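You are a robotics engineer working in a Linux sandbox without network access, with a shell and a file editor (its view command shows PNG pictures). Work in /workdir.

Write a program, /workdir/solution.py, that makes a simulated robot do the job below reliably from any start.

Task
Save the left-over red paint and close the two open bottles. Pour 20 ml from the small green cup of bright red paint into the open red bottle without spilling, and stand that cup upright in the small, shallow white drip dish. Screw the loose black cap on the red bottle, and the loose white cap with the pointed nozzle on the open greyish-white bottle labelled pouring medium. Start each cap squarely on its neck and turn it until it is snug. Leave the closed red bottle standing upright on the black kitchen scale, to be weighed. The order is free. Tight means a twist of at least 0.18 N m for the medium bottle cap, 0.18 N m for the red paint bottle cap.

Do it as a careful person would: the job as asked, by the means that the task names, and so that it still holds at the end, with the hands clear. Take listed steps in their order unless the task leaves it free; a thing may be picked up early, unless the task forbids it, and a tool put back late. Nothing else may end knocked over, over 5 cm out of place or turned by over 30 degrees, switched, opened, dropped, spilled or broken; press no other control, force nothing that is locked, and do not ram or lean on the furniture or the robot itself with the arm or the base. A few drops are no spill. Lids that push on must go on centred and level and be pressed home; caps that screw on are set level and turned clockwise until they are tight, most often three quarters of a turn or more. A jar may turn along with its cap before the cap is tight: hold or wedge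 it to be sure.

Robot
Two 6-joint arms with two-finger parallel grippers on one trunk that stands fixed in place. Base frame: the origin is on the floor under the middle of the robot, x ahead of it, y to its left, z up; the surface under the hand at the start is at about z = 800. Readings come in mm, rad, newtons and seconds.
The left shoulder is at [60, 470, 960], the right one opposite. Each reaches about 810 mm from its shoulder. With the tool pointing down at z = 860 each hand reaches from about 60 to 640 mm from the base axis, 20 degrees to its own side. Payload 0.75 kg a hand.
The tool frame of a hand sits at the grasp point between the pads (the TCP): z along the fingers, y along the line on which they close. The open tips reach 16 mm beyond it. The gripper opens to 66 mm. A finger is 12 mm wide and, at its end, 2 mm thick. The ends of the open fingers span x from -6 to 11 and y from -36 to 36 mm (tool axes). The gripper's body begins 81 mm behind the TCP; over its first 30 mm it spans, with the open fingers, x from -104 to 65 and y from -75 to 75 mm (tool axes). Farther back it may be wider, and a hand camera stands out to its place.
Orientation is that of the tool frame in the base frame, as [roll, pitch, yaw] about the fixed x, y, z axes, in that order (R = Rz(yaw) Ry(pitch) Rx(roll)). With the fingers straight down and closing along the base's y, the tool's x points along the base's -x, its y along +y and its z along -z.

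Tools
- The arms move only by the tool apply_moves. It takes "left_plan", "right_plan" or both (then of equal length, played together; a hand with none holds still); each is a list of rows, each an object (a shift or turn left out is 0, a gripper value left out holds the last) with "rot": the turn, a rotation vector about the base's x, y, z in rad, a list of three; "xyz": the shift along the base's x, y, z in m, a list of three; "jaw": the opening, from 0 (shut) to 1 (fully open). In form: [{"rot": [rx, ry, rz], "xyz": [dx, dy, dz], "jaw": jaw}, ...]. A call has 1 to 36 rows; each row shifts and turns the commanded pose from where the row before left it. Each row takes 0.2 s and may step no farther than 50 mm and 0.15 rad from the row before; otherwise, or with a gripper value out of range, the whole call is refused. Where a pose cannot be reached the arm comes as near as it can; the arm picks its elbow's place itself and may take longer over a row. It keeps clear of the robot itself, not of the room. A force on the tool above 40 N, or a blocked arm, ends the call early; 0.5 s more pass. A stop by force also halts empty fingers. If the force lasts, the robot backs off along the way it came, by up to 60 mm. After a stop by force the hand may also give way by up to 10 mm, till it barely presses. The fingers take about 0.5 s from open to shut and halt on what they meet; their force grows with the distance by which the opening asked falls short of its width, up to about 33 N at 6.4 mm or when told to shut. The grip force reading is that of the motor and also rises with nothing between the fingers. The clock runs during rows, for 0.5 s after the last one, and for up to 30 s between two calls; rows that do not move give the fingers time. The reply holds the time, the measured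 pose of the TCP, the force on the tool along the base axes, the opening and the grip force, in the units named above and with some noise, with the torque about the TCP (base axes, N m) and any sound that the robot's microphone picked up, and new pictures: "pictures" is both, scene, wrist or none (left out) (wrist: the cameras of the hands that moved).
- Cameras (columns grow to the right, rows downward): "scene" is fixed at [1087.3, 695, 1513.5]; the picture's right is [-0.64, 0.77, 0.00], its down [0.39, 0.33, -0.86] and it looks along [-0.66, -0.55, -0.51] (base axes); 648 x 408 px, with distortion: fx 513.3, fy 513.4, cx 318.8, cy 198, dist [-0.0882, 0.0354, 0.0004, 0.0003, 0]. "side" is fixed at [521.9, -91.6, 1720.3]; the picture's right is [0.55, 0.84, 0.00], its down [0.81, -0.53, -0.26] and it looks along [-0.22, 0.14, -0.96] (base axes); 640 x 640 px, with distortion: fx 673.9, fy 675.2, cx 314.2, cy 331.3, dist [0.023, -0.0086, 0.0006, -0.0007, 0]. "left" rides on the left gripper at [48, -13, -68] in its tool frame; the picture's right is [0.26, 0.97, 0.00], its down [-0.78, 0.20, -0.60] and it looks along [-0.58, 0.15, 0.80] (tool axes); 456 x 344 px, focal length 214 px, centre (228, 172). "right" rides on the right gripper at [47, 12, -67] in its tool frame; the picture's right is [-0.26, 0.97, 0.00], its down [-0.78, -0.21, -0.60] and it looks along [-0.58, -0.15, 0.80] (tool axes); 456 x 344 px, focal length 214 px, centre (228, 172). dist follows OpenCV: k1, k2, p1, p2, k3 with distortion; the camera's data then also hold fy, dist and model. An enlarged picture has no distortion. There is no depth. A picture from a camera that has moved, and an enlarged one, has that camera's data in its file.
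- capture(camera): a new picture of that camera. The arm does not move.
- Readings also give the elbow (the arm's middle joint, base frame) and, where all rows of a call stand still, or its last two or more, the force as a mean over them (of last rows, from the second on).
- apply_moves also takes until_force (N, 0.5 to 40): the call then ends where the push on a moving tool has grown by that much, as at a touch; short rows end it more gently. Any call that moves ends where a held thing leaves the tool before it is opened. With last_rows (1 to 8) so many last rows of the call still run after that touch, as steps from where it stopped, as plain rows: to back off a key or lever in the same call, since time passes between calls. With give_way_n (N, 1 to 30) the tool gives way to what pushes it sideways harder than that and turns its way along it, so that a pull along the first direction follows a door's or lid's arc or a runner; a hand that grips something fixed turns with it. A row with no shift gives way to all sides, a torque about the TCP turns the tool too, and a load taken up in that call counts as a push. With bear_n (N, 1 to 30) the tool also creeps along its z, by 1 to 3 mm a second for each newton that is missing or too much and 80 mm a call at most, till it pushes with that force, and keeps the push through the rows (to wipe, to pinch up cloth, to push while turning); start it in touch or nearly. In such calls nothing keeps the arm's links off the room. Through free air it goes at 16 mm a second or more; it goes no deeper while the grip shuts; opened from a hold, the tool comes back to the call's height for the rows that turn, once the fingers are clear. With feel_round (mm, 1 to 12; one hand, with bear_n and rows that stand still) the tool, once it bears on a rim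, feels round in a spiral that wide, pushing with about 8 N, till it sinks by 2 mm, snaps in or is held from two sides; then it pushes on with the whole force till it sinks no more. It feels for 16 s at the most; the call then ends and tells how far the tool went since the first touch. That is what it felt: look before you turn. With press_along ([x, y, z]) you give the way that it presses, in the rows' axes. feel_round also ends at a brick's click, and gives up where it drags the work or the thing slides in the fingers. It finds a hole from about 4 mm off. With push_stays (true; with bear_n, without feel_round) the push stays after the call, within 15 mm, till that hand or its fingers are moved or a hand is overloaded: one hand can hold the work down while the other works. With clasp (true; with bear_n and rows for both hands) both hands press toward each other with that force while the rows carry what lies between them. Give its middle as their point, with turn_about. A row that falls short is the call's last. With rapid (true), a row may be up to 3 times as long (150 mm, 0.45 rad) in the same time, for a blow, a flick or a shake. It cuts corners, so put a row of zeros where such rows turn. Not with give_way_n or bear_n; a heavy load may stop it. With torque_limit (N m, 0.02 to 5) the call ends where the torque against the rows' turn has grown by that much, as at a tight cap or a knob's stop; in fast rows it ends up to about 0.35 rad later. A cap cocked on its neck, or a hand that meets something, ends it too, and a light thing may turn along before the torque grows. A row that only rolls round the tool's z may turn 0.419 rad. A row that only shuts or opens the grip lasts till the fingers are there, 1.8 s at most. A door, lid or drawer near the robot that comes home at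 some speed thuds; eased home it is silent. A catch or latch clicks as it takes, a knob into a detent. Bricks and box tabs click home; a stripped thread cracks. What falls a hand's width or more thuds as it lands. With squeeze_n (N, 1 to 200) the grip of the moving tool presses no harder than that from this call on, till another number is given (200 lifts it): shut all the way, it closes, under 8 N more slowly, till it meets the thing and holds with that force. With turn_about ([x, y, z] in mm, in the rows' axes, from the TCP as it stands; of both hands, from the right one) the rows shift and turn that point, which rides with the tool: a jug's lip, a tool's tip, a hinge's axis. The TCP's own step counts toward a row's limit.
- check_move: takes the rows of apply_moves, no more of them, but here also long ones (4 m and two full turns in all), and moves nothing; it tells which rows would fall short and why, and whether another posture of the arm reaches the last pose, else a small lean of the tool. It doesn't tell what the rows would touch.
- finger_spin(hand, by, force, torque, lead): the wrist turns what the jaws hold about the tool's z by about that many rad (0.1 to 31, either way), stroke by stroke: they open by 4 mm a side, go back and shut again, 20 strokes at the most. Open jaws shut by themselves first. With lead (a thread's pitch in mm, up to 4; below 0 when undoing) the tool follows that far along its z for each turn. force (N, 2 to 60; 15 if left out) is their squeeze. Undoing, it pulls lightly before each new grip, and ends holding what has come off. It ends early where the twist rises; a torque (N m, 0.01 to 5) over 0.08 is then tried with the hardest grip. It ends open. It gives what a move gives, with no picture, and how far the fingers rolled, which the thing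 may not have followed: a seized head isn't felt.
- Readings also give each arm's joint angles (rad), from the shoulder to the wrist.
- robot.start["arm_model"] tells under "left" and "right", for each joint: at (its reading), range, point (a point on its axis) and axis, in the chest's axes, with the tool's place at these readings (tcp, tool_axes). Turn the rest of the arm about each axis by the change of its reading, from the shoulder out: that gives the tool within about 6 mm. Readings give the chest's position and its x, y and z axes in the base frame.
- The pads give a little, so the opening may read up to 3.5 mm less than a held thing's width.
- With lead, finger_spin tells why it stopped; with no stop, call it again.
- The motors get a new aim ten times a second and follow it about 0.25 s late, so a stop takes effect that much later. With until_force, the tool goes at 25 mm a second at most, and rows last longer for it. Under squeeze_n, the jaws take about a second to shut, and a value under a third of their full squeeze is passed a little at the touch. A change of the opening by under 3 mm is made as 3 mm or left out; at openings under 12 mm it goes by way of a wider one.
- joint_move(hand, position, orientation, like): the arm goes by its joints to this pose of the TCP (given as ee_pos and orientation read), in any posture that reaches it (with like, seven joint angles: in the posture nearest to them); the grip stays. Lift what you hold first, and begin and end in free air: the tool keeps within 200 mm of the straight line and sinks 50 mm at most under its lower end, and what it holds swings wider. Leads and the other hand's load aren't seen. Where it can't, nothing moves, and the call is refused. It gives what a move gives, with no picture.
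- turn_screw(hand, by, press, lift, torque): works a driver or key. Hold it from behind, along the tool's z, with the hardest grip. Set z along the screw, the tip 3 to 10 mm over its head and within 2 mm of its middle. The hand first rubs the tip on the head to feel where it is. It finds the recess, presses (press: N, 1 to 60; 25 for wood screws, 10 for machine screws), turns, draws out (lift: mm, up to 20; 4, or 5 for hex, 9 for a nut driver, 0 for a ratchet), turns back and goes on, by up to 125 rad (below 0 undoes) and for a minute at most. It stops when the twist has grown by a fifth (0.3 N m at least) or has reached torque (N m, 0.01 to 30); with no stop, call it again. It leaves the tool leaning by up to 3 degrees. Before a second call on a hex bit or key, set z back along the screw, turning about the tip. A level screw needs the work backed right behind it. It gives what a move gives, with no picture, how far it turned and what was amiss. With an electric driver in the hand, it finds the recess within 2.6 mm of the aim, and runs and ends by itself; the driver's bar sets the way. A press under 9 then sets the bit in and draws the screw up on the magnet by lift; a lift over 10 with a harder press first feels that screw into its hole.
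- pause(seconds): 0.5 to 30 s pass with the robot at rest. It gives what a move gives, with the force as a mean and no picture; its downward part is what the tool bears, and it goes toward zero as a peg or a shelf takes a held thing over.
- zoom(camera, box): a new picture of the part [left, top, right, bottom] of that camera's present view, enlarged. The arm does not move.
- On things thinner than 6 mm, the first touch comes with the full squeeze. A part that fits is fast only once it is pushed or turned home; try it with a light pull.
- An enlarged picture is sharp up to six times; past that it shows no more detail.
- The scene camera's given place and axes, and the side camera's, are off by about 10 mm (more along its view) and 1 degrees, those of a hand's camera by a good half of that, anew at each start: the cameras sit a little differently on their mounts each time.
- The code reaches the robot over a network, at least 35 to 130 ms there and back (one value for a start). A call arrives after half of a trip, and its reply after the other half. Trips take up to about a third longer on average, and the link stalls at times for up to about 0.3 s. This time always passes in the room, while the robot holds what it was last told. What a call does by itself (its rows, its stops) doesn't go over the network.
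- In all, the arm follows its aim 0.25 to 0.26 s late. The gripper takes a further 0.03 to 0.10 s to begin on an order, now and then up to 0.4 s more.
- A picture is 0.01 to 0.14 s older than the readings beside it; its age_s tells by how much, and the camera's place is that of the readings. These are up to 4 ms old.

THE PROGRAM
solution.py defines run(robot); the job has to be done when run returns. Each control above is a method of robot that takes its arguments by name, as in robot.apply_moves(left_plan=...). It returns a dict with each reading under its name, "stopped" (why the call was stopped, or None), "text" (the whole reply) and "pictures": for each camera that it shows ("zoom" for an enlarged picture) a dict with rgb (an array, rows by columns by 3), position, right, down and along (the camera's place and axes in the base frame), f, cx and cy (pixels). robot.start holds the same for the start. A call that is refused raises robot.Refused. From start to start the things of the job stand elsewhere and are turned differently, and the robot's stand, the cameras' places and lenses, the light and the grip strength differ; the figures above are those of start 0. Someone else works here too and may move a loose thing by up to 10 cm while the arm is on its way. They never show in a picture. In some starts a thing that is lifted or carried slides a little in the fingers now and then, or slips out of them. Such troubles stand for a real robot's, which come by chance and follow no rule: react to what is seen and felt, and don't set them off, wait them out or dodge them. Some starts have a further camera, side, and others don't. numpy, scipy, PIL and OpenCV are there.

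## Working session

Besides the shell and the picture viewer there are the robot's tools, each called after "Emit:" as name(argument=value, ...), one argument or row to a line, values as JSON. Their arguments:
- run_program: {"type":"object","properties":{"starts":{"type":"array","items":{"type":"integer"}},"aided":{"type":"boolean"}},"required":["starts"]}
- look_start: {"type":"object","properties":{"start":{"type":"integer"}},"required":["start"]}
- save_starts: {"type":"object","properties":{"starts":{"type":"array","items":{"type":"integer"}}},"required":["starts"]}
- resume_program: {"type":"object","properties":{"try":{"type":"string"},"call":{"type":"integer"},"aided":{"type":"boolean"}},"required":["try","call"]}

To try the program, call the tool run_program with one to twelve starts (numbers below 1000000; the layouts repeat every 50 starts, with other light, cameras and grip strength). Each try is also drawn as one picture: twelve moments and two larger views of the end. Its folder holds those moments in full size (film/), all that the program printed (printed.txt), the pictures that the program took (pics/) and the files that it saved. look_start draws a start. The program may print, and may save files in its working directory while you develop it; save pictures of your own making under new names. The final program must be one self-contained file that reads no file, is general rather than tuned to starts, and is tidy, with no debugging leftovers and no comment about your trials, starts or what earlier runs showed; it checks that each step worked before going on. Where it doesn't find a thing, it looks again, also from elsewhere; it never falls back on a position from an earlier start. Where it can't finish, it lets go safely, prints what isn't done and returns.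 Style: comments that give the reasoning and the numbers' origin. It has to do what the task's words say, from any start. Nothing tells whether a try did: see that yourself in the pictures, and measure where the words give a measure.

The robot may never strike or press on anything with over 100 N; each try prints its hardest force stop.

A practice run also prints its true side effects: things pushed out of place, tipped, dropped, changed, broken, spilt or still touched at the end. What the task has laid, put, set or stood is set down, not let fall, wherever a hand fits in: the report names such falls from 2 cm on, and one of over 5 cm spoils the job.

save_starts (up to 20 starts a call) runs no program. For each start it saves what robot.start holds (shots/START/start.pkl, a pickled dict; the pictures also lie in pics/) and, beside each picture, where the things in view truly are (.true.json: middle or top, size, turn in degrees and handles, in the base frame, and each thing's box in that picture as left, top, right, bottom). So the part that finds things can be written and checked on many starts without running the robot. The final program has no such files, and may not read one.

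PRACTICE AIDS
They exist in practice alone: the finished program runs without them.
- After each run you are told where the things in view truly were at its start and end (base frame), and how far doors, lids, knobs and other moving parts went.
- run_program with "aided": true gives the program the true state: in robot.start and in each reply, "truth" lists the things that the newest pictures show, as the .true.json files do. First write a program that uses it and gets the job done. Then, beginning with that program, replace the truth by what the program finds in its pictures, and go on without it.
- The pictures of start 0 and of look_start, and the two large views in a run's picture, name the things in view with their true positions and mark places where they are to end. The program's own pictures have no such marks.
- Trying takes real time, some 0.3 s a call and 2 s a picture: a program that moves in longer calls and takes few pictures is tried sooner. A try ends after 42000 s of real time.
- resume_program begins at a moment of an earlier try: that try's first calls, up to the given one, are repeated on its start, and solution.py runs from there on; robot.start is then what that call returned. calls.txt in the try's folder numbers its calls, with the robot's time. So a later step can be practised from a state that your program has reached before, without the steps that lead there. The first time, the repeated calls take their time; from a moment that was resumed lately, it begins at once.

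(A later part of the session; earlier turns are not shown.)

```bash
cd /workdir/dev; cat src/80_job.py
```

```text
# ---------------------------------------------------------------- handling things

class Hands:
    """Takes, carries and sets down things, and checks each of these steps."""

    def __init__(self, robot):
        self.link = Link(robot)
        self.arms = {name: Arm(self.link, name) for name in ("left", "right")}
        self.eyes = Eyes(self.link, self.arms)
        self.world = World(self.eyes)
        self.planner = None

    def travel(self, arm, goal):
        for q in Room(self.world, arm).route(goal):
            arm.swing(q)

    def park(self, arm):
        if abs(arm.parking - arm.joints).max() > 0.15:
            self.travel(arm, arm.parking)

    def look_closer(self):
        """Pictures from the free hands, high over the table."""
        views = []
        for arm in self.arms.values():
            if not arm.load:
                for q in survey_joints(arm):
                    self.travel(arm, q)
                    views.append(self.eyes.look(arm))
                self.park(arm)
        return views

    def look_around(self):
        """The first time, this calibrates the cameras and the arms."""
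        self.world.find_all(self.eyes.overview() if self.eyes.ready else self.eyes.survey(), self.look_closer)
        self.planner = self.planner or Planner(self.world)

    def make_reachable(self, thing, plan):
        """For a thing at which plan(pose) has no stance: brings it elsewhere, or a bottle out of its way."""
        stopover = self.planner.stopover(thing, plan)
        move = (thing, *stopover) if stopover else self.planner.out_of_the_way(thing)
        if not move:
            raise Trouble(f"no hand can get at the {thing.name} as it stands")
        self.bring(*move, direct=True)

    def grasp(self, thing, plan, squeeze=None):
        """Closes a hand on a thing in the stance that plan(pose) chooses, and returns that arm."""
        for _ in range(5):
            stance = plan(thing.pose)
            for arm in self.planner.free_arms():
                if not stance or arm is not stance.arm:
                    self.park(arm)
            if not stance:
                self.make_reachable(thing, plan)
                continue
            arm, back = stance.arm, drawn_back(thing, stance.grip)
            arm.jaws(thing.opening)
            self.travel(arm, stance.joints)
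            arm.settle(thing.pose * back, within=3)
            if self.world.refresh(arm, thing):
                continue
            self.world.measure(thing, arm)
            # The fingertips are lined up just before they pass the thing, and again at the grip.
            arm.go(thing.pose * back.shifted(back.axis * 15), 50, within=1, height=2)
            arm.go(thing.pose * stance.grip, 50, within=0.8, height=1.2)
            arm.load, thing.home = thing, thing.home or thing.pose
            arm.jaws(0, squeeze or thing.squeeze)
            # The pads give up to 3.5 mm, and a paper cup some more.
            width = 2 * np.interp(stance.grip.at(PAD)[2], thing.shape.heights, thing.shape.radii.mean(1))
            if not -8 < arm.gap - width < 4:
                raise Trouble(f"the fingers closed to {arm.gap:.0f} mm on the {thing.name}, which is {width:.0f} mm wide")
            # Closing has drawn the thing, or the soft arm, to the middle between the fingers.
            thing.carrier, thing.held, thing.width = arm, arm.pose.inverse() * thing.pose, arm.gap
            thing.held.p[1] -= thing.held.at(UP * stance.grip.at(PAD)[2])[1]
            return arm
        raise Trouble(f"the {thing.name} can't be gripped")

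    def take(self, thing, plan):
        arm = self.grasp(thing, plan)
        arm.go(arm.pose.shifted(UP * HOVER), 40, within=3)
        self.check_hold(arm)
        return arm

    @staticmethod
    def check_hold(arm):
        if arm.gap < arm.load.width - 6:
            raise Trouble(f"the {arm.load.name} has slipped out of the fingers")

    def carry(self, arm, goal):
        thing = arm.load
        way = Room(self.world, arm, [thing]).carry(thing, thing.held.inverse(), arm.pose, arm.joints, goal)
        if way is None:
            raise Trouble(f"there is no free way for the {thing.name}")
        for pose in way:
            arm.go(pose, 90, within=4)
            self.check_hold(arm)

    def delivery(self, arm, place, yaws=AROUND):
        thing = arm.load
        return Room(self.world, arm, [thing]).delivery(thing, thing.held.inverse(), arm.pose, arm.joints, place, yaws)

    def put(self, arm, place, yaws=AROUND, support=None):
        """Stands the carried thing at a place, which is in the support's frame if there is one."""
        def target():
            return support.pose.at(place) if support else place
        thing = arm.load
        for _ in range(4):
            stance = self.delivery(arm, target(), yaws)
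            if not stance:
                raise Trouble(f"the {thing.name} can't be set down there as it is held")
            self.carry(arm, stance.pose.shifted(UP * HOVER))
            if not self.world.refresh(arm, support):
                break
        if support and support.round:
            self.world.measure(support, arm)
        self.world.measure_held(thing, arm)
        goal, grip = Pose(target(), stance.pose.R), thing.held.inverse()
        # Lined up once above the dish's rim and once inside it, the thing is set down with a light touch.
        for height in (13, 5):
            arm.go(goal.shifted(UP * height) * grip, 25, within=1, height=2, point=thing.held.p)
        for _ in range(3):
            arm.line(goal.shifted(-UP * 1.5) * grip, 15)
            if thing.pose.p[2] < goal.p[2] + 1:
                break
        self.check_hold(arm)
        if thing.pose.p[2] > goal.p[2] + 4:
            arm.line(arm.pose.shifted(UP * HOVER), 30)
            raise Trouble(f"the {thing.name} came down on something")
        self.release(arm)

    def release(self, arm):
        """Opens the hand on a standing thing, draws it back and parks it."""
        thing = arm.load
        if thing.carrier is arm:
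            thing.rest = Pose(self.world.on_surface(thing.pose.p, thing), rot_z(bearing(thing.pose.R[:, 0])))
            thing.carrier = None
        arm.jaws(thing.opening)
        arm.load = None
        back = thing.pose * drawn_back(thing, thing.pose.inverse() * arm.pose)
        # At the end of its reach the arm has to draw in as well.
        ways = [back.shifted(-inward * heading(bearing(back.p - arm.kin.shoulder))) for inward in (0, 8, 20)]
        arm.line(next((way for way in ways if arm.straight(arm.pose, way, 60, arm.joints)), back), 60)
        self.park(arm)

    def bring(self, thing, place, yaws=AROUND, support=None, direct=False):
        """Moves a thing to a place, by way of another unless direct, and sees that it stands there."""
        def target():
            return support.pose.at(place) if support else place

        def plan(pose):
            stance = self.planner.transfer(thing, pose, target(), yaws)
            if direct and not stance:
                raise Trouble(f"no hand can move the {thing.name}")
            return stance
        if thing.carrier and not self.delivery(thing.carrier, target(), yaws):
            self.set_aside(thing.carrier)
        self.put(thing.carrier or self.take(thing, plan), place, yaws, support)
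        self.world.measure(thing)

    def set_aside(self, arm):
        for place in self.planner.spots(arm.load)[::2]:
            if self.delivery(arm, place):
                return self.put(arm, place)
        raise Trouble(f"there is no room to set the {arm.load.name} down")

    def let_go(self):
        """Leaves both hands empty and parked, whatever they were doing; the higher hand goes first.
        What is in the air is set down, not dropped."""
        for arm in sorted(self.arms.values(), key=lambda arm: -arm.pose.p[2]):
            thing = arm.load
            if (thing and thing.carrier is arm and arm.gap > thing.width - 6
                    and thing.pose.p[2] > self.world.on_surface(thing.pose.p, thing)[2] + 4):
                self.set_aside(arm)
            elif thing:
                self.release(arm)
            self.park(arm)


# ---------------------------------------------------------------- the job

ML = 20
DENSITY = 1.12  # g/ml: the scale's gain over the fall of the paint's level in the cup
# A reading of this much twist (N m) is well over the 0.18 asked, with the wrist's friction of up to 0.1 taken off.
TIGHT = 0.36
# A cap drops this far (mm) over its neck to the thread, and about one turn of it lower is tight.
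DROP, PITCH = 9.4, 4.0


class Job(Hands):
    def __init__(self, robot):
        super().__init__(robot)
        self.scale, self.cup, self.dish, self.red, self.medium = map(
            self.world.things.get, ("scale", "cup", "dish", "red bottle", "medium bottle"))
        self.caps = {self.red: self.world.things["black cap"], self.medium: self.world.things["white cap"]}
        self.tare = None

    def steps(self):
        return [("find the things", self.look_around),
                ("pour 20 ml into the red bottle", self.pour),
                ("stand the cup in the dish", self.cup_to_dish),
                ("close the red bottle", lambda: self.close(self.red)),
                ("stand the red bottle on the scale", self.red_to_scale),
                ("close the medium bottle", lambda: self.close(self.medium)),
                ("put the medium bottle back", self.medium_home),
                ("see that all is still in place", self.last_look)]

    def red_to_scale(self):
        if norm(self.red.pose.p - self.scale.pose.at(PAN)) > 30:
            self.bring(self.red, PAN, support=self.scale)

    def cup_to_dish(self):
        if not self.world.cup_in_dish():
            self.bring(self.cup, UP * DISH_FLOOR, support=self.dish)
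        if not self.world.cup_in_dish():
            raise Trouble("the cup stands beside the dish's middle")

    def medium_home(self):
        """It was only moved to be worked on, so it goes back where it stood, facing as it did."""
        home = self.medium.home
        if home and norm(self.medium.pose.p - home.p) > 30:
            places = self.planner.spots(self.medium, np.add.outer(home.p[:2], [0, -15, 15]))
            if places:
                self.bring(self.medium, places[0], bearing(home.R[:, 0]) + np.array([0, -0.12, 0.12]))

    def last_look(self):
        self.look_around()
        self.cup_to_dish()
        self.red_to_scale()

    # -------- pouring

    def weigh(self, cameras):
        """The scale's reading or None, from the first of the cameras that shows it; that one moves to the front."""
        for name in list(cameras):
            view = self.eyes.close_up(name, self.scale.pose.at(DISPLAY), 45)
            grams = view and read_display(view, self.scale.pose)
            if grams is not None:
                cameras.sort(key=lambda camera: camera != name)
                return grams
        return None

    def tip(self, arm, pouring, start, end, rate):
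        """Tilts the cup from start to end (degrees) at a rate (degrees a second)."""
        tilts = start + (end - start) * arm.eased(abs(end - start) / (0.2 * rate))
        path = arm.kin.trace([pouring.cup(degrees) * self.cup.held.inverse() for degrees in tilts], arm.joints)
        if path is None:
            raise Trouble("the arm can't tilt the cup so far")
        arm.follow(path, rest=0)

    def pour(self):
        """The bottle stands on the scale, so that the scale tells how much has gone in."""
        def poured():
            for _ in range(3):
                grams = self.weigh(cameras)
                if grams is not None:
                    self.tare = grams if self.tare is None else self.tare
                    return (grams - self.tare) / DENSITY
            raise Trouble("no camera can read the scale")
        self.red_to_scale()
        arm = self.take(self.cup, self.planner.pour_grip)
        for _ in range(4):
            best = self.planner.pouring(Room(self.world, arm, [self.cup]), self.cup.held.inverse(), arm.pose, arm.joints)
            if not best:
                raise Trouble("the cup can't be brought to the bottle as it is held")
            _, pouring, path = best
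            self.carry(arm, pouring.ready())
            if not self.world.refresh(arm, self.red):
                break
        if norm(self.red.pose.p - self.scale.pose.at(PAN)) > 50:
            raise Trouble("the red bottle no longer stands on the scale's pan")
        watcher = self.planner.free_arms()[0]
        cameras = [watcher.name, *self.eyes.fixed]
        watcher.jaws(66)
        for lookout in self.planner.lookouts(watcher, arm, path):
            self.travel(watcher, lookout)
            self.eyes.look(watcher)
            if self.weigh(cameras[:1]) is not None:
                break
        self.world.measure(self.red, arm, watcher)
        self.world.measure_held(self.cup, arm, watcher)
        poured()  # before the cup could touch the bottle
        arm.go(pouring.cup(0) * self.cup.held.inverse(), 30, within=2)
        self.dose(arm, pouring, poured)
        arm.line(pouring.ready() * self.cup.held.inverse(), 30)
        self.park(watcher)

    def dose(self, arm, pouring, poured):
        """Tilts in steps till paint runs; what has run out at that tilt then tells the tilt for the
        rest. The steps are wide because the thick paint stalls at the lip after small ones."""
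        tilt, goal = 0, 24  # a cup filled to 10 mm below its rim only begins to run beyond this
        ml = first = poured()
        try:
            while ml < ML - 2:
                if tilt >= Pouring.TILT[-1]:
                    raise Trouble(f"the cup is empty after {ml:.0f} ml")
                start, tilt = tilt, goal
                self.tip(arm, pouring, start, tilt, 8)
                arm.settle(pouring.cup(tilt) * self.cup.held.inverse(), 2, self.cup.held.at(Pouring.LIP), tries=2)
                self.check_hold(arm)
                readings = [poured()]
                while readings[-1] < ML - 0.5 and (len(readings) < 3 or readings[-1] > readings[-3] + 0.5):
                    self.link.call("pause", seconds=0.7)
                    readings.append(poured())
                ml = readings[-1]
                if ml > first + 40:
                    raise Trouble("the cup or the hand rests on the bottle")
                goal = min(tilt + 6 if ml < first + 1.5 else pouring.tilt_for(tilt, ML - ml), Pouring.TILT[-1])
        finally:
            # Tilted back a little, the cup stays over the mouth till the last drops have fallen.
            self.tip(arm, pouring, tilt, max(tilt - 15, 0), 20)
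            self.link.call("pause", seconds=3)
            self.tip(arm, pouring, max(tilt - 15, 0), 0, 12)
        print(f"{poured():.1f} ml poured")

    # -------- closing

    def close(self, bottle):
        """One hand holds the bottle on the table, since it would turn along, and the other screws."""
        def fetch(pose):
            return self.planner.cap_grip(turner, cap, pose, [bottle], taken)
        cap = self.caps[bottle]
        for _ in range(4):
            _, place, holder, turner, taken = self.planner.work_place(bottle, cap)
            if cap.joined or fetch(cap.pose):
                break
            self.make_reachable(cap, fetch)
        if place is not None:
            self.bring(bottle, place)
        self.grasp(bottle, lambda pose: self.planner.side_hold(holder, bottle, pose), 28)
        holder.line(holder.pose.shifted(-UP * 3), 15)  # the soft arm would let the bottle float
        if cap.joined:
            self.over_cap(bottle, cap, turner)
        else:
            self.take(cap, lambda pose: self.planner.cap_grip(turner, cap, pose))
            self.start_cap(bottle, cap, turner)
        self.tighten(bottle, cap, turner)
        self.release(turner)
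        self.release(holder)
        self.world.measure(bottle)

    def start_cap(self, bottle, cap, turner):
        """Sets the cap squarely on the neck and gives it half a turn; from then on it is part of the bottle."""
        def sunk():
            return (bottle.pose.at(UP * bottle.shape.height) - cap.pose.p)[2]
        for _ in range(3):
            # The hand stops short, where its camera still sees the mouth beyond the cap.
            top = self.planner.on_neck(turner, cap, bottle.pose.at(UP * bottle.shape.height))
            self.carry(turner, top.shifted(UP * 25 - top.R[:, 0] * 25) * cap.held)
            self.eyes.look(turner)
            self.world.measure_held(cap, turner)
            if cap.held.axis @ -UP < np.cos(0.08) or norm(cap.held.p[:2]) > 3:
                raise Trouble(f"the {cap.name} sits askew in the fingers")
            self.world.measure(bottle, turner)
            top = top.shifted(bottle.pose.at(UP * bottle.shape.height) - (top * cap.held).p)
            for height in (12, 4, -2):
                turner.go(top.shifted(UP * height), 25, within=0.6, height=2.5, point=cap.held.p, tries=4)
            turner.line(top.shifted(-UP * (DROP + 1)), 10)
            self.check_hold(turner)
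            turner.jaws(0)
            # A cap that has caught on the rim falls into place as it turns; a cocked one jams early.
            turned = self.screw(turner, np.pi)
            if sunk() > DROP - 3 and turner.twist < TIGHT:
                bottle.put_on(cap, bottle.shape.height - DROP - PITCH)
                turner.load = bottle
                return
            turner.play([turner.command - turner.roll(turned) + turner.sinking(-PITCH * turned / (2 * np.pi))])
            turner.line(top.shifted(UP * 20), 20)
        raise Trouble(f"the {cap.name} won't go on squarely")

    def over_cap(self, bottle, cap, turner):
        """Brings the open hand round a cap that is already on its neck."""
        top = self.planner.on_neck(turner, cap, bottle.pose.at(UP * (bottle.shape.height - cap.shape.height + 2)))
        above = turner.kin.inverse(top.shifted(UP * (cap.shape.height + 10)))
        if above is None:
            raise Trouble(f"the {cap.name} is out of reach")
        turner.jaws(cap.opening)
        self.travel(turner, above)
        turner.load = bottle
        turner.go(top, 40, height=1.5)

    @staticmethod
    def screw(turner, angle):
        """Turns clockwise and follows the thread down, by up to that angle or till the twist says
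        tight; returns the angle turned. The twist rises by some 0.7 N m a radian once the cap seats."""
        turned = 0
        while turned < angle and turner.twist < TIGHT:
            step = 0.2 if turner.twist < 0.16 else 0.06
            turner.play([turner.command + turner.roll(step) + turner.sinking(PITCH * step / (2 * np.pi))], rest=0)
            turned += step
        return turned

    def tighten(self, bottle, cap, turner):
        for _ in range(5):
            turner.jaws(0)
            if abs(turner.gap - 2 * cap.shape.radius) > 4:
                raise Trouble(f"the fingers don't hold the {cap.name}")
            self.screw(turner, STROKE - 0.1 - turner.joints @ turner.roll(1))
            if turner.twist >= TIGHT:
                return
            turner.jaws(2 * cap.shape.radius + 14)
            turner.play([turner.command - turner.roll(STROKE + turner.joints @ turner.roll(1))])
            # The fingertips must stay above the cap's edge, or they would grip the bottle's shoulder.
            foot = bottle.pose.at(UP * (bottle.shape.height - cap.shape.height + 2))
            turner.settle(self.planner.on_neck(turner, cap, foot), within=1.2, height=1.5)
        raise Trouble(f"the {cap.name} turns and turns without getting tight")


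def run(robot):
    job = Job(robot)
    steps, failures = job.steps(), 0
    while steps and failures < 4:
        try:
            if failures:
                job.let_go()
                job.look_around()
            steps[0][1]()
            steps, failures = steps[1:], 0
        except (Trouble, robot.Refused) as trouble:
            print(f"Trying to {steps[0][0]}: {trouble}")
            failures += 1
    if steps:
        try:
            job.let_go()
        except (Trouble, robot.Refused) as trouble:
            print(f"Trying to let go: {trouble}")
        print("Not done: " + "; ".join(name for name, _ in steps))
```

```bash
cd /workdir/dev; cat src/00_head.py src/10_geom.py src/30_arm.py
```

```text
from collections import namedtuple
from itertools import count, product

import cv2
import numpy as np
from scipy.ndimage import maximum_filter, maximum_filter1d
from scipy.optimize import least_squares
from scipy.sparse.csgraph import dijkstra
from scipy.spatial.transform import Rotation

TABLE_Z = 800.0
UP = np.array([0.0, 0.0, 1.0])


class Trouble(Exception):
    """A step did not work; the text says how that showed."""


# ---------------------------------------------------------------- geometry

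def turn(rotvec):
    return cv2.Rodrigues(np.asarray(rotvec, float))[0]


def rotvec(matrix):
    return Rotation.from_matrix(matrix).as_rotvec()


def rot_y(a):
    c, s = np.cos(a), np.sin(a)
    return np.array([[c, 0, s], [0, 1, 0], [-s, 0, c]])


def rot_z(a):
    c, s = np.cos(a), np.sin(a)
    return np.array([[c, -s, 0], [s, c, 0], [0, 0, 1]])


def norm(v):
    return np.linalg.norm(v, axis=-1)


def unit(v):
    return v / norm(v)[..., None]


def wrap(a):
    return (a + np.pi) % (2 * np.pi) - np.pi


def bearing(v):
    return np.arctan2(v[1], v[0])


def heading(a):
    return np.array([np.cos(a), np.sin(a), 0.0])


def jacobian(f, x, step=1e-5):
    """f(x) and its derivatives, which lie along the last axis."""
    y = f(x)
    return y, np.stack([(f(x + d) - y) / step for d in np.eye(len(x)) * step], -1)


class Pose:
    """A place p (mm) and axes R (as columns)."""

    def __init__(self, p, R=np.eye(3)):
        self.p, self.R = np.array(p, float), np.array(R, float)

    def __mul__(self, other):
        return Pose(self.at(other.p), self.R @ other.R)

    def at(self, local):
        return np.asarray(local, float) @ self.R.T + self.p

    def inverse(self):
        return Pose(-self.R.T @ self.p, self.R.T)

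    def shifted(self, d):
        return Pose(self.p + d, self.R)

    def plus(self, x):
        """Shifted by x[:3] and turned about its own place by x[3:]."""
        return Pose(self.p + x[:3], turn(x[3:]) @ self.R)

    def minus(self, other):
        return np.r_[self.p - other.p, rotvec(self.R @ other.R.T)]

    def turned_about(self, point, rotation):
        return Pose(point + rotation @ (self.p - point), rotation @ self.R)

    @property
    def axis(self):
        return self.R[:, 2]


class View:
    """A picture, freed of distortion, and the pose of its camera."""

    def __init__(self, picture):
        u, _, vt = np.linalg.svd(np.transpose([picture[k] for k in ("right", "down", "along")]))
        self.pose = Pose(picture["position"], u @ vt)
        # The given centre counts from the picture's corner, arrays from the first pixel's middle.
        self.f, self.centre = picture["f"], np.array([picture["cx"], picture["cy"]]) - 0.5
        self.K = np.array([[self.f, 0, self.centre[0]], [0, self.f, self.centre[1]], [0, 0, 1]])
        self.rgb = np.ascontiguousarray(picture["rgb"])
        if picture.get("dist") is not None:
            lens = self.K.copy()
            lens[1, 1] = picture.get("fy", self.f)
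            self.rgb = cv2.undistort(self.rgb, lens, np.array(picture["dist"], float), None, self.K)
        self.size = np.array(self.rgb.shape[1::-1])

    def pixels(self, points):
        d = (np.asarray(points, float) - self.pose.p) @ self.pose.R
        return d[..., :2] / np.maximum(d[..., 2:], 1e-3) * self.f + self.centre

    def rays(self, pixels):
        flat = (np.asarray(pixels, float) - self.centre) / self.f
        return np.concatenate([flat, np.ones_like(flat[..., :1])], -1) @ self.pose.R.T

    def on_level(self, pixels, z):
        rays = self.rays(pixels)
        return self.pose.p + rays * (z - self.pose.p[2]) / rays[..., 2:]

    def inside(self, pixels, margin=2):
        return ((pixels >= margin) & (pixels <= self.size - 1 - margin)).all(-1)

    def level_to_pixels(self, corner, step):
        """Homography from a level grid (columns along y, rows along x) to the picture."""
        return self.K @ self.pose.R.T @ np.transpose([[0, step, 0], [step, 0, 0], corner - self.pose.p])


def sample(image, pixels):
    """Bilinear values of an image at an array of pixels of any shape."""
    flat = pixels.reshape(-1, 2).astype(np.float32)
    rows = np.resize(flat, (len(flat) // 1024 + 1, 1024, 2))
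    values = cv2.remap(image, rows, None, cv2.INTER_LINEAR, borderMode=cv2.BORDER_REPLICATE)
    return values.reshape((-1,) + image.shape[2:])[:len(flat)].reshape(pixels.shape[:-1] + image.shape[2:])


# ---------------------------------------------------------------- the arms

def tool_axes(azimuth, tilt=0.0, roll=0.0):
    """Fingers down, then tilted toward the azimuth; at roll 0 the camera trails behind and below."""
    return rot_z(azimuth) @ rot_y(np.pi - tilt) @ rot_z(roll)


class Kinematics:
    """Waist, shoulder, elbow, forearm roll, wrist pitch and wrist roll, with the lengths and
    ranges that the robot reports (its third joint is a dummy)."""

    def __init__(self, start, name):
        model = start["arm_model"][name]
        points = np.array(model["point"]) + start["chest position"]
        self.side = 1 if name == "left" else -1
        self.shoulder = points[1]
        upper = points[3] - points[1]
        self.upper, self.fore = norm(upper), norm(points[5] - points[3])
        self.hand = norm(np.add(model["tcp"], start["chest position"]) - points[5])
        outward = heading(-self.side * model["at"][0])
        self.crook = np.arctan2(upper @ outward, upper[2]) - model["at"][1]  # the upper arm is L-shaped
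        self.low, self.high = np.delete(model["range"], 2, axis=0).T

    def links(self, q):
        """The elbow, the wrist and the tool's pose."""
        waist = rot_z(-self.side * q[0])
        elbow = self.shoulder + waist @ rot_y(q[1] + self.crook)[:, 2] * self.upper
        fore = waist @ rot_y(q[1] + q[2])
        wrist = elbow + fore[:, 2] * self.fore
        R = fore @ rot_z(-self.side * q[3]) @ rot_y(q[4]) @ rot_z(-self.side * q[5])
        return elbow, wrist, Pose(wrist + R[:, 2] * self.hand, R)

    def forward(self, q):
        return self.links(q)[2]

    def jacobian(self, q):
        here = self.forward(q)
        return jacobian(lambda x: self.forward(x).minus(here), q)[1]

    def inverse(self, pose, like=None, slack=0.0):
        """Joint angles for the pose, elbow up and nearest to like, or None. The wrist keeps slack
        (mm) of its reach in hand, and the joints 0.1 rad of their ranges for their offsets."""
        w = pose.p - pose.axis * self.hand - self.shoulder
        if not 150 < norm(w) < self.upper + self.fore - 1 - slack:
            return None
        bend = np.arccos((w @ w - self.upper ** 2 - self.fore ** 2) / (2 * self.upper * self.fore))
        lean = np.arctan2(norm(w[:2]), w[2]) - np.arctan2(self.fore * np.sin(bend),
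                                                          self.upper + self.fore * np.cos(bend))
        M = (rot_z(bearing(w)) @ rot_y(lean + bend)).T @ pose.R
        like = np.zeros(6) if like is None else like
        options = [np.array([-self.side * bearing(w), lean - self.crook, bend + self.crook,
                             -self.side * np.arctan2(k * M[1, 2], k * M[0, 2]),
                             k * np.arccos(np.clip(M[2, 2], -1, 1)),
                             -self.side * np.arctan2(k * M[2, 1], -k * M[2, 0])]) for k in (1, -1)]
        q = min(options, key=lambda q: abs(q[3] - like[3]))
        if abs(q[4]) < 0.3:
            q = self.calmed(pose, q, like[3])
        return q if q is not None and (q > self.low + 0.1).all() and (q < self.high - 0.1).all() else None

    def trace(self, poses, like=None, slack=0.0):
        """Joint angles for poses in a row, or None if one is out of reach or a joint would jump."""
        path = []
        for pose in poses:
            q = self.inverse(pose, like, slack)
            if q is None or like is not None and abs(q - like).max() > 1:
                return None
            path.append(q)
            like = q
        return path

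    def calmed(self, pose, q, roll):
        """With the wrist nearly straight, the least lean to the side would spin the forearm. This
        keeps its roll, at the price of a degree or two at the tool."""
        change = q[3] - roll
        q = np.r_[q[:3], roll, q[4] * np.cos(change), wrap(q[5] + change)]
        weight, keep = 1 / np.repeat([0.05, 0.01], 3), np.diag([0, 0, 0, 1 / 0.05 ** 2, 0, 0])
        for _ in range(3):
            J = self.jacobian(q) * weight[:, None]
            q = q + np.linalg.solve(J.T @ J + keep, J.T @ (pose.minus(self.forward(q)) * weight) - keep @ (q - roll))
        miss = pose.minus(self.forward(q))
        return q if norm(miss[:3]) < 0.3 and norm(miss[3:]) < 0.04 else None


class Posture:
    """The room that an arm takes up at given joint angles and opening."""

    # The hand behind its fingers, as boxes (low and high corner, tool frame) measured on pictures of
    # it: the fingers' rail, the camera, the motor with the block on its stalk, and the wrist.
    BOXES = np.array([[(-21, -76, -99), (21, 76, -73)], [(15, -28, -96), (66, 28, -69)],
                      [(-116, -26, -139), (20, 26, -96)], [(-30, -30, -230), (30, 30, -133)]], float)
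    SKIN = np.concatenate([np.stack(np.meshgrid(*[np.linspace(a, b, int((b - a) / 25) + 2) for a, b in zip(*box)]),
                                    -1).reshape(-1, 3) for box in BOXES])

    def __init__(self, kinematics, q, gap):
        self.shoulder, self.gap = kinematics.shoulder, gap
        self.elbow, self.wrist, self.tool = kinematics.links(q)

    def distances(self, points):
        """How far points are from the fingers, and how far from the rest of the arm."""
        def box(outside):
            return norm(np.maximum(outside, 0)) + np.minimum(outside.max(-1), 0)

        def rod(a, b, radius):
            along = np.clip((points - a) @ (b - a) / ((b - a) @ (b - a)), 0, 1)
            return norm(points - a - along[..., None] * (b - a)) - radius
        local = (points - self.tool.p) @ self.tool.R
        x, y, z = np.moveaxis(local, -1, 0)
        back = np.clip(16 - z, 0, 68)  # the fingers grow wider and thicker from their tips backward
        fingers = box(np.stack([np.maximum(-3 - 0.36 * back - x, x - 8.5 - 0.28 * back),
                                np.maximum(self.gap / 2 - abs(y), abs(y) - self.gap / 2 - 2.5 - 0.4 * back),
                                abs(z + 29) - 45], -1))
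        rest = [box(np.maximum(low - local, local - high)) for low, high in self.BOXES]
        return fingers, np.min(rest + [rod(self.wrist, self.elbow, 40), rod(self.elbow, self.shoulder, 60)], 0)

    def hides(self, points, eye):
        """Whether the arm is in the way from points to an eye, which may be the hand's own."""
        steps = np.r_[0:60:2.5, 60:200:10, 200:600:25][:, None]
        fingers, rest = self.distances(points + steps[..., None] * unit(eye - points))
        return ((np.minimum(fingers, rest) < 1) & (steps < norm(eye - points) - 30)).any(0)

    def points(self):
        """Points on the hand and the forearm, for the other arm to keep away from."""
        fingers = [(x, side * (self.gap / 2 + 3 + 0.4 * back), 16 - back) for side in (-1, 1)
                   for back in range(0, 80, 15) for x in (-3 - 0.36 * back, 8.5 + 0.28 * back)]
        forearm = np.linspace(self.wrist, self.elbow, 10)[:, None] + 35 * np.r_[np.eye(3), -np.eye(3)]
        return np.r_[self.tool.at(self.SKIN), self.tool.at(fingers), forearm.reshape(-1, 3)]


class Calibration:
    """Where a hand and its camera truly are, given the motors' readings. The unknowns are an offset
    for each joint, a sag with the lever of the weight for four of them, and the camera's seat."""

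    # Spreads of the unknowns: the wrist's joints carry most of the stated 2 to 6 degrees, the
    # camera's seat is off by some 7 mm and half a degree.
    SPREAD = np.r_[0.015, 0.015, 0.02, 0.05, 0.04, 0.05, [0.01] * 4, [7.0] * 3, [0.007] * 3]
    # What such a model leaves unexplained in one picture's pose (mm, rad).
    SLACK = np.repeat([0.5, 0.002], 3)

    def __init__(self, kinematics, mount):
        self.kin, self.mount = kinematics, mount
        self.x = np.zeros(16)
        self.sightings = []  # (joint readings, located camera pose, weight matrix)
        self.local = np.zeros(6)  # what the model leaves over at the newest sighting, as joint angles

    def error(self, q, x=None):
        x = self.x if x is None else x
        upper, fore = np.sin(q[1] + self.kin.crook), np.sin(q[1] + q[2])
        ahead = (rot_y(q[1] + q[2]) @ rot_z(q[3]) @ rot_y(q[4]))[:, 2]
        pitch = fore * np.cos(q[3]) * np.cos(q[4]) + np.cos(q[1] + q[2]) * np.sin(q[4])
        levers = [upper + 0.6 * fore + 0.1 * ahead[0], fore + 0.2 * ahead[0],
                  -fore * np.sin(q[3]) * np.sin(q[4]), pitch]
        return x[:6] + np.r_[0, x[6:10] * levers, 0] + self.local

    def seat(self, x=None):
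        return self.mount.plus((self.x if x is None else x)[10:])

    def camera(self, q, x=None):
        return self.kin.forward(q + self.error(q, x)) * self.seat(x)

    def add(self, q, pose, normal):
        # Neighbouring patches overlap, so a fit is about three times less sure than it seems.
        spread = 9 * np.linalg.inv(normal + 1e-6 * np.eye(6)) + np.diag(self.SLACK ** 2)
        self.sightings.append((q, pose, np.linalg.cholesky(np.linalg.inv(spread)).T))

    def misfit(self, x, shifts=None):
        rows = [x / self.SPREAD]
        for k, (q, pose, weight) in enumerate(self.sightings):
            e = weight @ (self.camera(q, x).minus(pose) - (0 if shifts is None else shifts[k]))
            rows.append(e / (1 + e @ e / 25) ** 0.25)  # one bad fit must not bend the whole model
        return np.concatenate(rows)

    def refit(self):
        self.local = np.zeros(6)
        self.x = least_squares(self.misfit, self.x, x_scale=self.SPREAD, max_nfev=6).x

    def anchor(self, q, pose, normal):
        """Makes the model agree with one located picture, for the moves near by."""
        self.local = np.zeros(6)
        true = q + self.error(q)
        J = jacobian(lambda a: (self.kin.forward(a) * self.seat()).minus(pose), true)
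        self.local = -np.linalg.solve(J[1].T @ normal @ J[1] / 9 + np.eye(6) / 0.004 ** 2, J[1].T @ normal @ J[0] / 9)


class Arm:
    """Moves one hand to true poses, through the calibration and against the joints' friction."""

    # How far (rad) each joint's command ends up ahead of the joint, after a move down and after a move
    # up its range; measured by stepping the joints to and fro. See also lifting_lag.
    LAGS = np.array([[-3, 0, 0, -1, -5, -4], [2, -2, 0, 1, 4, 3]]) / 1000

    def __init__(self, link, name):
        start = link.robot.start
        self.link, self.name = link, name
        self.kin = Kinematics(start, name)
        self.cal = Calibration(self.kin, self.read_pose().inverse() * View(start["pictures"][name]).pose)
        self.command = self.read_joints()  # the joint angles of the commanded pose
        self.lags = self.LAGS.copy()
        self.load = None  # the thing in the fingers
        # In front of its shoulder, above everything and out of the fixed cameras' way.
        self.parking = self.kin.inverse(Pose(self.kin.shoulder + [240, 0, 170], tool_axes(0)))

    def reading(self, what):
        return self.link.readings[f"{self.name}_{what}"]

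    def read_pose(self):
        return Pose(self.reading("ee_pos"), Rotation.from_euler("xyz", self.reading("orientation")).as_matrix())

    def read_joints(self, pose=None):
        """The joint readings come in steps of 1.5 mrad; the tool's pose is finer and refines them."""
        q = np.delete(self.reading("joint angles"), 2)
        weight = 1 / np.repeat([0.1, 0.0004], 3)
        J = self.kin.jacobian(q) * weight[:, None]
        miss = (pose or self.read_pose()).minus(self.kin.forward(q)) * weight
        return q + np.linalg.solve(J.T @ J + np.eye(6) / 0.002 ** 2, J.T @ miss)

    @property
    def joints(self):
        q = self.read_joints()
        return q + self.cal.error(q)

    @property
    def pose(self):
        return self.kin.forward(self.joints)

    @property
    def gap(self):
        return self.reading("finger_gap")

    @property
    def twist(self):
        """The torque (N m) against a clockwise roll of the tool."""
        return -(self.reading("wrist_torque") @ self.read_pose().axis)

    def roll(self, angle):
        """The change of joint angles that rolls the tool clockwise, as seen from behind it."""
        return np.r_[np.zeros(5), -self.kin.side * angle]

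    def sinking(self, mm):
        """The change of joint angles that lowers the tool a little."""
        return np.linalg.lstsq(self.kin.jacobian(self.command), np.r_[-UP * mm, 0, 0, 0], rcond=1e-5)[0]

    @property
    def posture(self):
        return Posture(self.kin, self.joints, self.gap)

    def send(self, rows, **options):
        for k in range(0, len(rows), 36):
            stopped = self.link.call("apply_moves", **{f"{self.name}_plan": rows[k:k + 36]}, **options)["stopped"]
            if stopped:
                self.command = self.read_joints()  # a stop leaves the command where the arm is
                raise Trouble(f"the {self.name} arm was {stopped}")

    def reset(self, q):
        """Goes to joint angles by an absolute pose. Rows are only steps, so from here on the
        commanded pose is known."""
        pose = self.kin.forward(q)
        self.link.call("joint_move", hand=self.name, position=list(pose.p), like=list(np.insert(q, 2, 0)),
                       orientation=list(Rotation.from_matrix(pose.R).as_euler("xyz")))
        self.command = q

    def play(self, commands, rest=1):
        """Commands joint angles, one set a row, or several rows where the step is too long for one."""
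        rows = []
        for command in commands:
            for parts in count(1):
                poses = [self.kin.forward(q) for q in np.linspace(self.command, command, parts + 1)]
                steps = np.array([b.minus(a) for a, b in zip(poses, poses[1:])])
                if norm(steps[:, :3]).max() < 49 and norm(steps[:, 3:]).max() < 0.148 and (
                        abs(command - self.command).max() < parts):
                    break
            rows += [{"xyz": list(step[:3] / 1000), "rot": list(step[3:])} for step in steps]
            self.command = command
        self.send(rows + [{"xyz": [0, 0, 0]}] * rest)

    def lifting_lag(self, q):
        """Where the shoulder or the elbow lifts the arm, it trails in proportion to the weight's lever."""
        elbow, wrist, _ = self.kin.links(q)
        return np.array([0, -9.4e-5 * norm((wrist - self.kin.shoulder)[:2]), -5e-5 * norm((wrist - elbow)[:2]), 0, 0, 0])

    def follow(self, path, rest=1):
        """Goes through true joint angles. Each joint's command is put ahead by the lag that it last
        had in that direction. The lags are bounded, and with them the push on what is in the way."""
        anchor = q = self.read_joints()
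        way, lead, commands = np.full(6, -1), self.command - q, []
        for goal in path:
            goal = goal - self.cal.error(goal - self.cal.error(q))
            moving = abs(goal - anchor) > 0.0012
            way, anchor = np.where(moving, goal > anchor, way), np.where(moving, goal, anchor)
            lead = np.where(moving, self.lags[way, range(6)] + (way == 0) * self.lifting_lag(goal), lead)
            commands.append(goal + lead)
        self.play(commands, rest)
        q = self.read_joints()
        lags = np.clip(self.command - q - (way == 0) * self.lifting_lag(q), -0.025, 0.025)
        self.lags[way[way >= 0], way >= 0] = lags[way >= 0]

    @staticmethod
    def eased(steps):
        """Fractions of a way that start and end gently and at no time exceed 1 / steps a row."""
        ramp = np.arange(1, 4) / 4
        speeds = np.r_[ramp, np.ones(max(0, int(np.ceil(steps)) - 3)), ramp[::-1]] if steps > 1 else np.ones(1)
        return np.cumsum(speeds) / speeds.sum()

    def between(self, start, goal, t):
        """The pose at the share t of a straight way. The tool turns with the arm's plane, which
        spares the wrist; what is upright at both ends stays upright."""
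        def plane(p):
            return rot_z(bearing(p - self.kin.shoulder))
        first, p = plane(start.p).T @ start.R, start.p + t * (goal.p - start.p)
        return Pose(p, plane(p) @ turn(t * rotvec(plane(goal.p).T @ goal.R @ first.T)) @ first)

    def straight(self, start, goal, speed, like):
        """Joint angles along a straight line at speed (mm/s), or None if it leaves the arm's reach."""
        way = goal.minus(start)
        steps = self.eased(max(norm(way[:3]), 250 * norm(way[3:])) / (0.2 * speed))
        return self.kin.trace([self.between(start, goal, t) for t in steps], like)

    def line(self, goal, speed=120):
        path = self.straight(self.pose, goal, speed, self.joints)
        if path is None:
            raise Trouble(f"the {self.name} arm can't reach {goal.p.round()}")
        self.follow(path)

    def swing(self, goal, speed=200):
        """Goes to joint angles along a straight line in joint space."""
        q = self.joints
        poses = [self.kin.forward(q + t * (goal - q)) for t in np.linspace(0, 1, 9)]
        steps = np.array([b.minus(a) for a, b in zip(poses, poses[1:])])
        length = 8 * max(norm(steps[:, :3]).max(), 290 * norm(steps[:, 3:]).max())
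        self.follow([q + t * (goal - q) for t in self.eased(length / (0.2 * speed))])

    def settle(self, goal, within=0.7, point=(0, 0, 0), height=None, tries=6):
        """Takes out what friction has left, for a point given in the tool's frame: to within so many
        mm, or those of height up and down. The shoulder and elbow move in jerks of a millimetre or
        two, so the last bit is left to the light joints at the cost of a few tenths of a degree."""
        allowed, offset = np.array([within, within, height or within]), Pose(point)
        weight = np.r_[within / allowed / 0.3, [1 / 0.005] * 3]
        for _ in range(tries):
            q = self.joints
            here = self.kin.forward(q) * offset
            miss = (goal * offset).minus(here)
            if norm(miss[:3] / allowed) < 1 and norm(miss[3:]) < 0.017 * max(1, within):
                break
            J = jacobian(lambda x: (self.kin.forward(x) * offset).minus(here), q)[1] * weight[:, None]
            best = None
            for held, jerk in (([1, 2], 0), ([1], 3), ([], 8)):
                damping = np.full(6, 1 / 0.05)
                damping[held] = 1e6
                dq = np.linalg.solve(J.T @ J + np.diag(damping ** 2), J.T @ (miss * weight))
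                cost = norm(J @ dq - miss * weight) ** 2 + jerk
                if best is None or cost < best[0]:
                    best = cost, dq
            self.follow([q + best[1]], rest=2)

    def go(self, goal, speed=120, **tolerance):
        self.line(goal, speed)
        self.settle(goal, **tolerance)

    def jaws(self, gap, squeeze=200):
        """Opens to gap (mm) or, at 0, shuts with a force of squeeze (N)."""
        self.send([{"jaw": float(gap) / 66}] + [{"xyz": [0, 0, 0]}] * 3, squeeze_n=squeeze)
```

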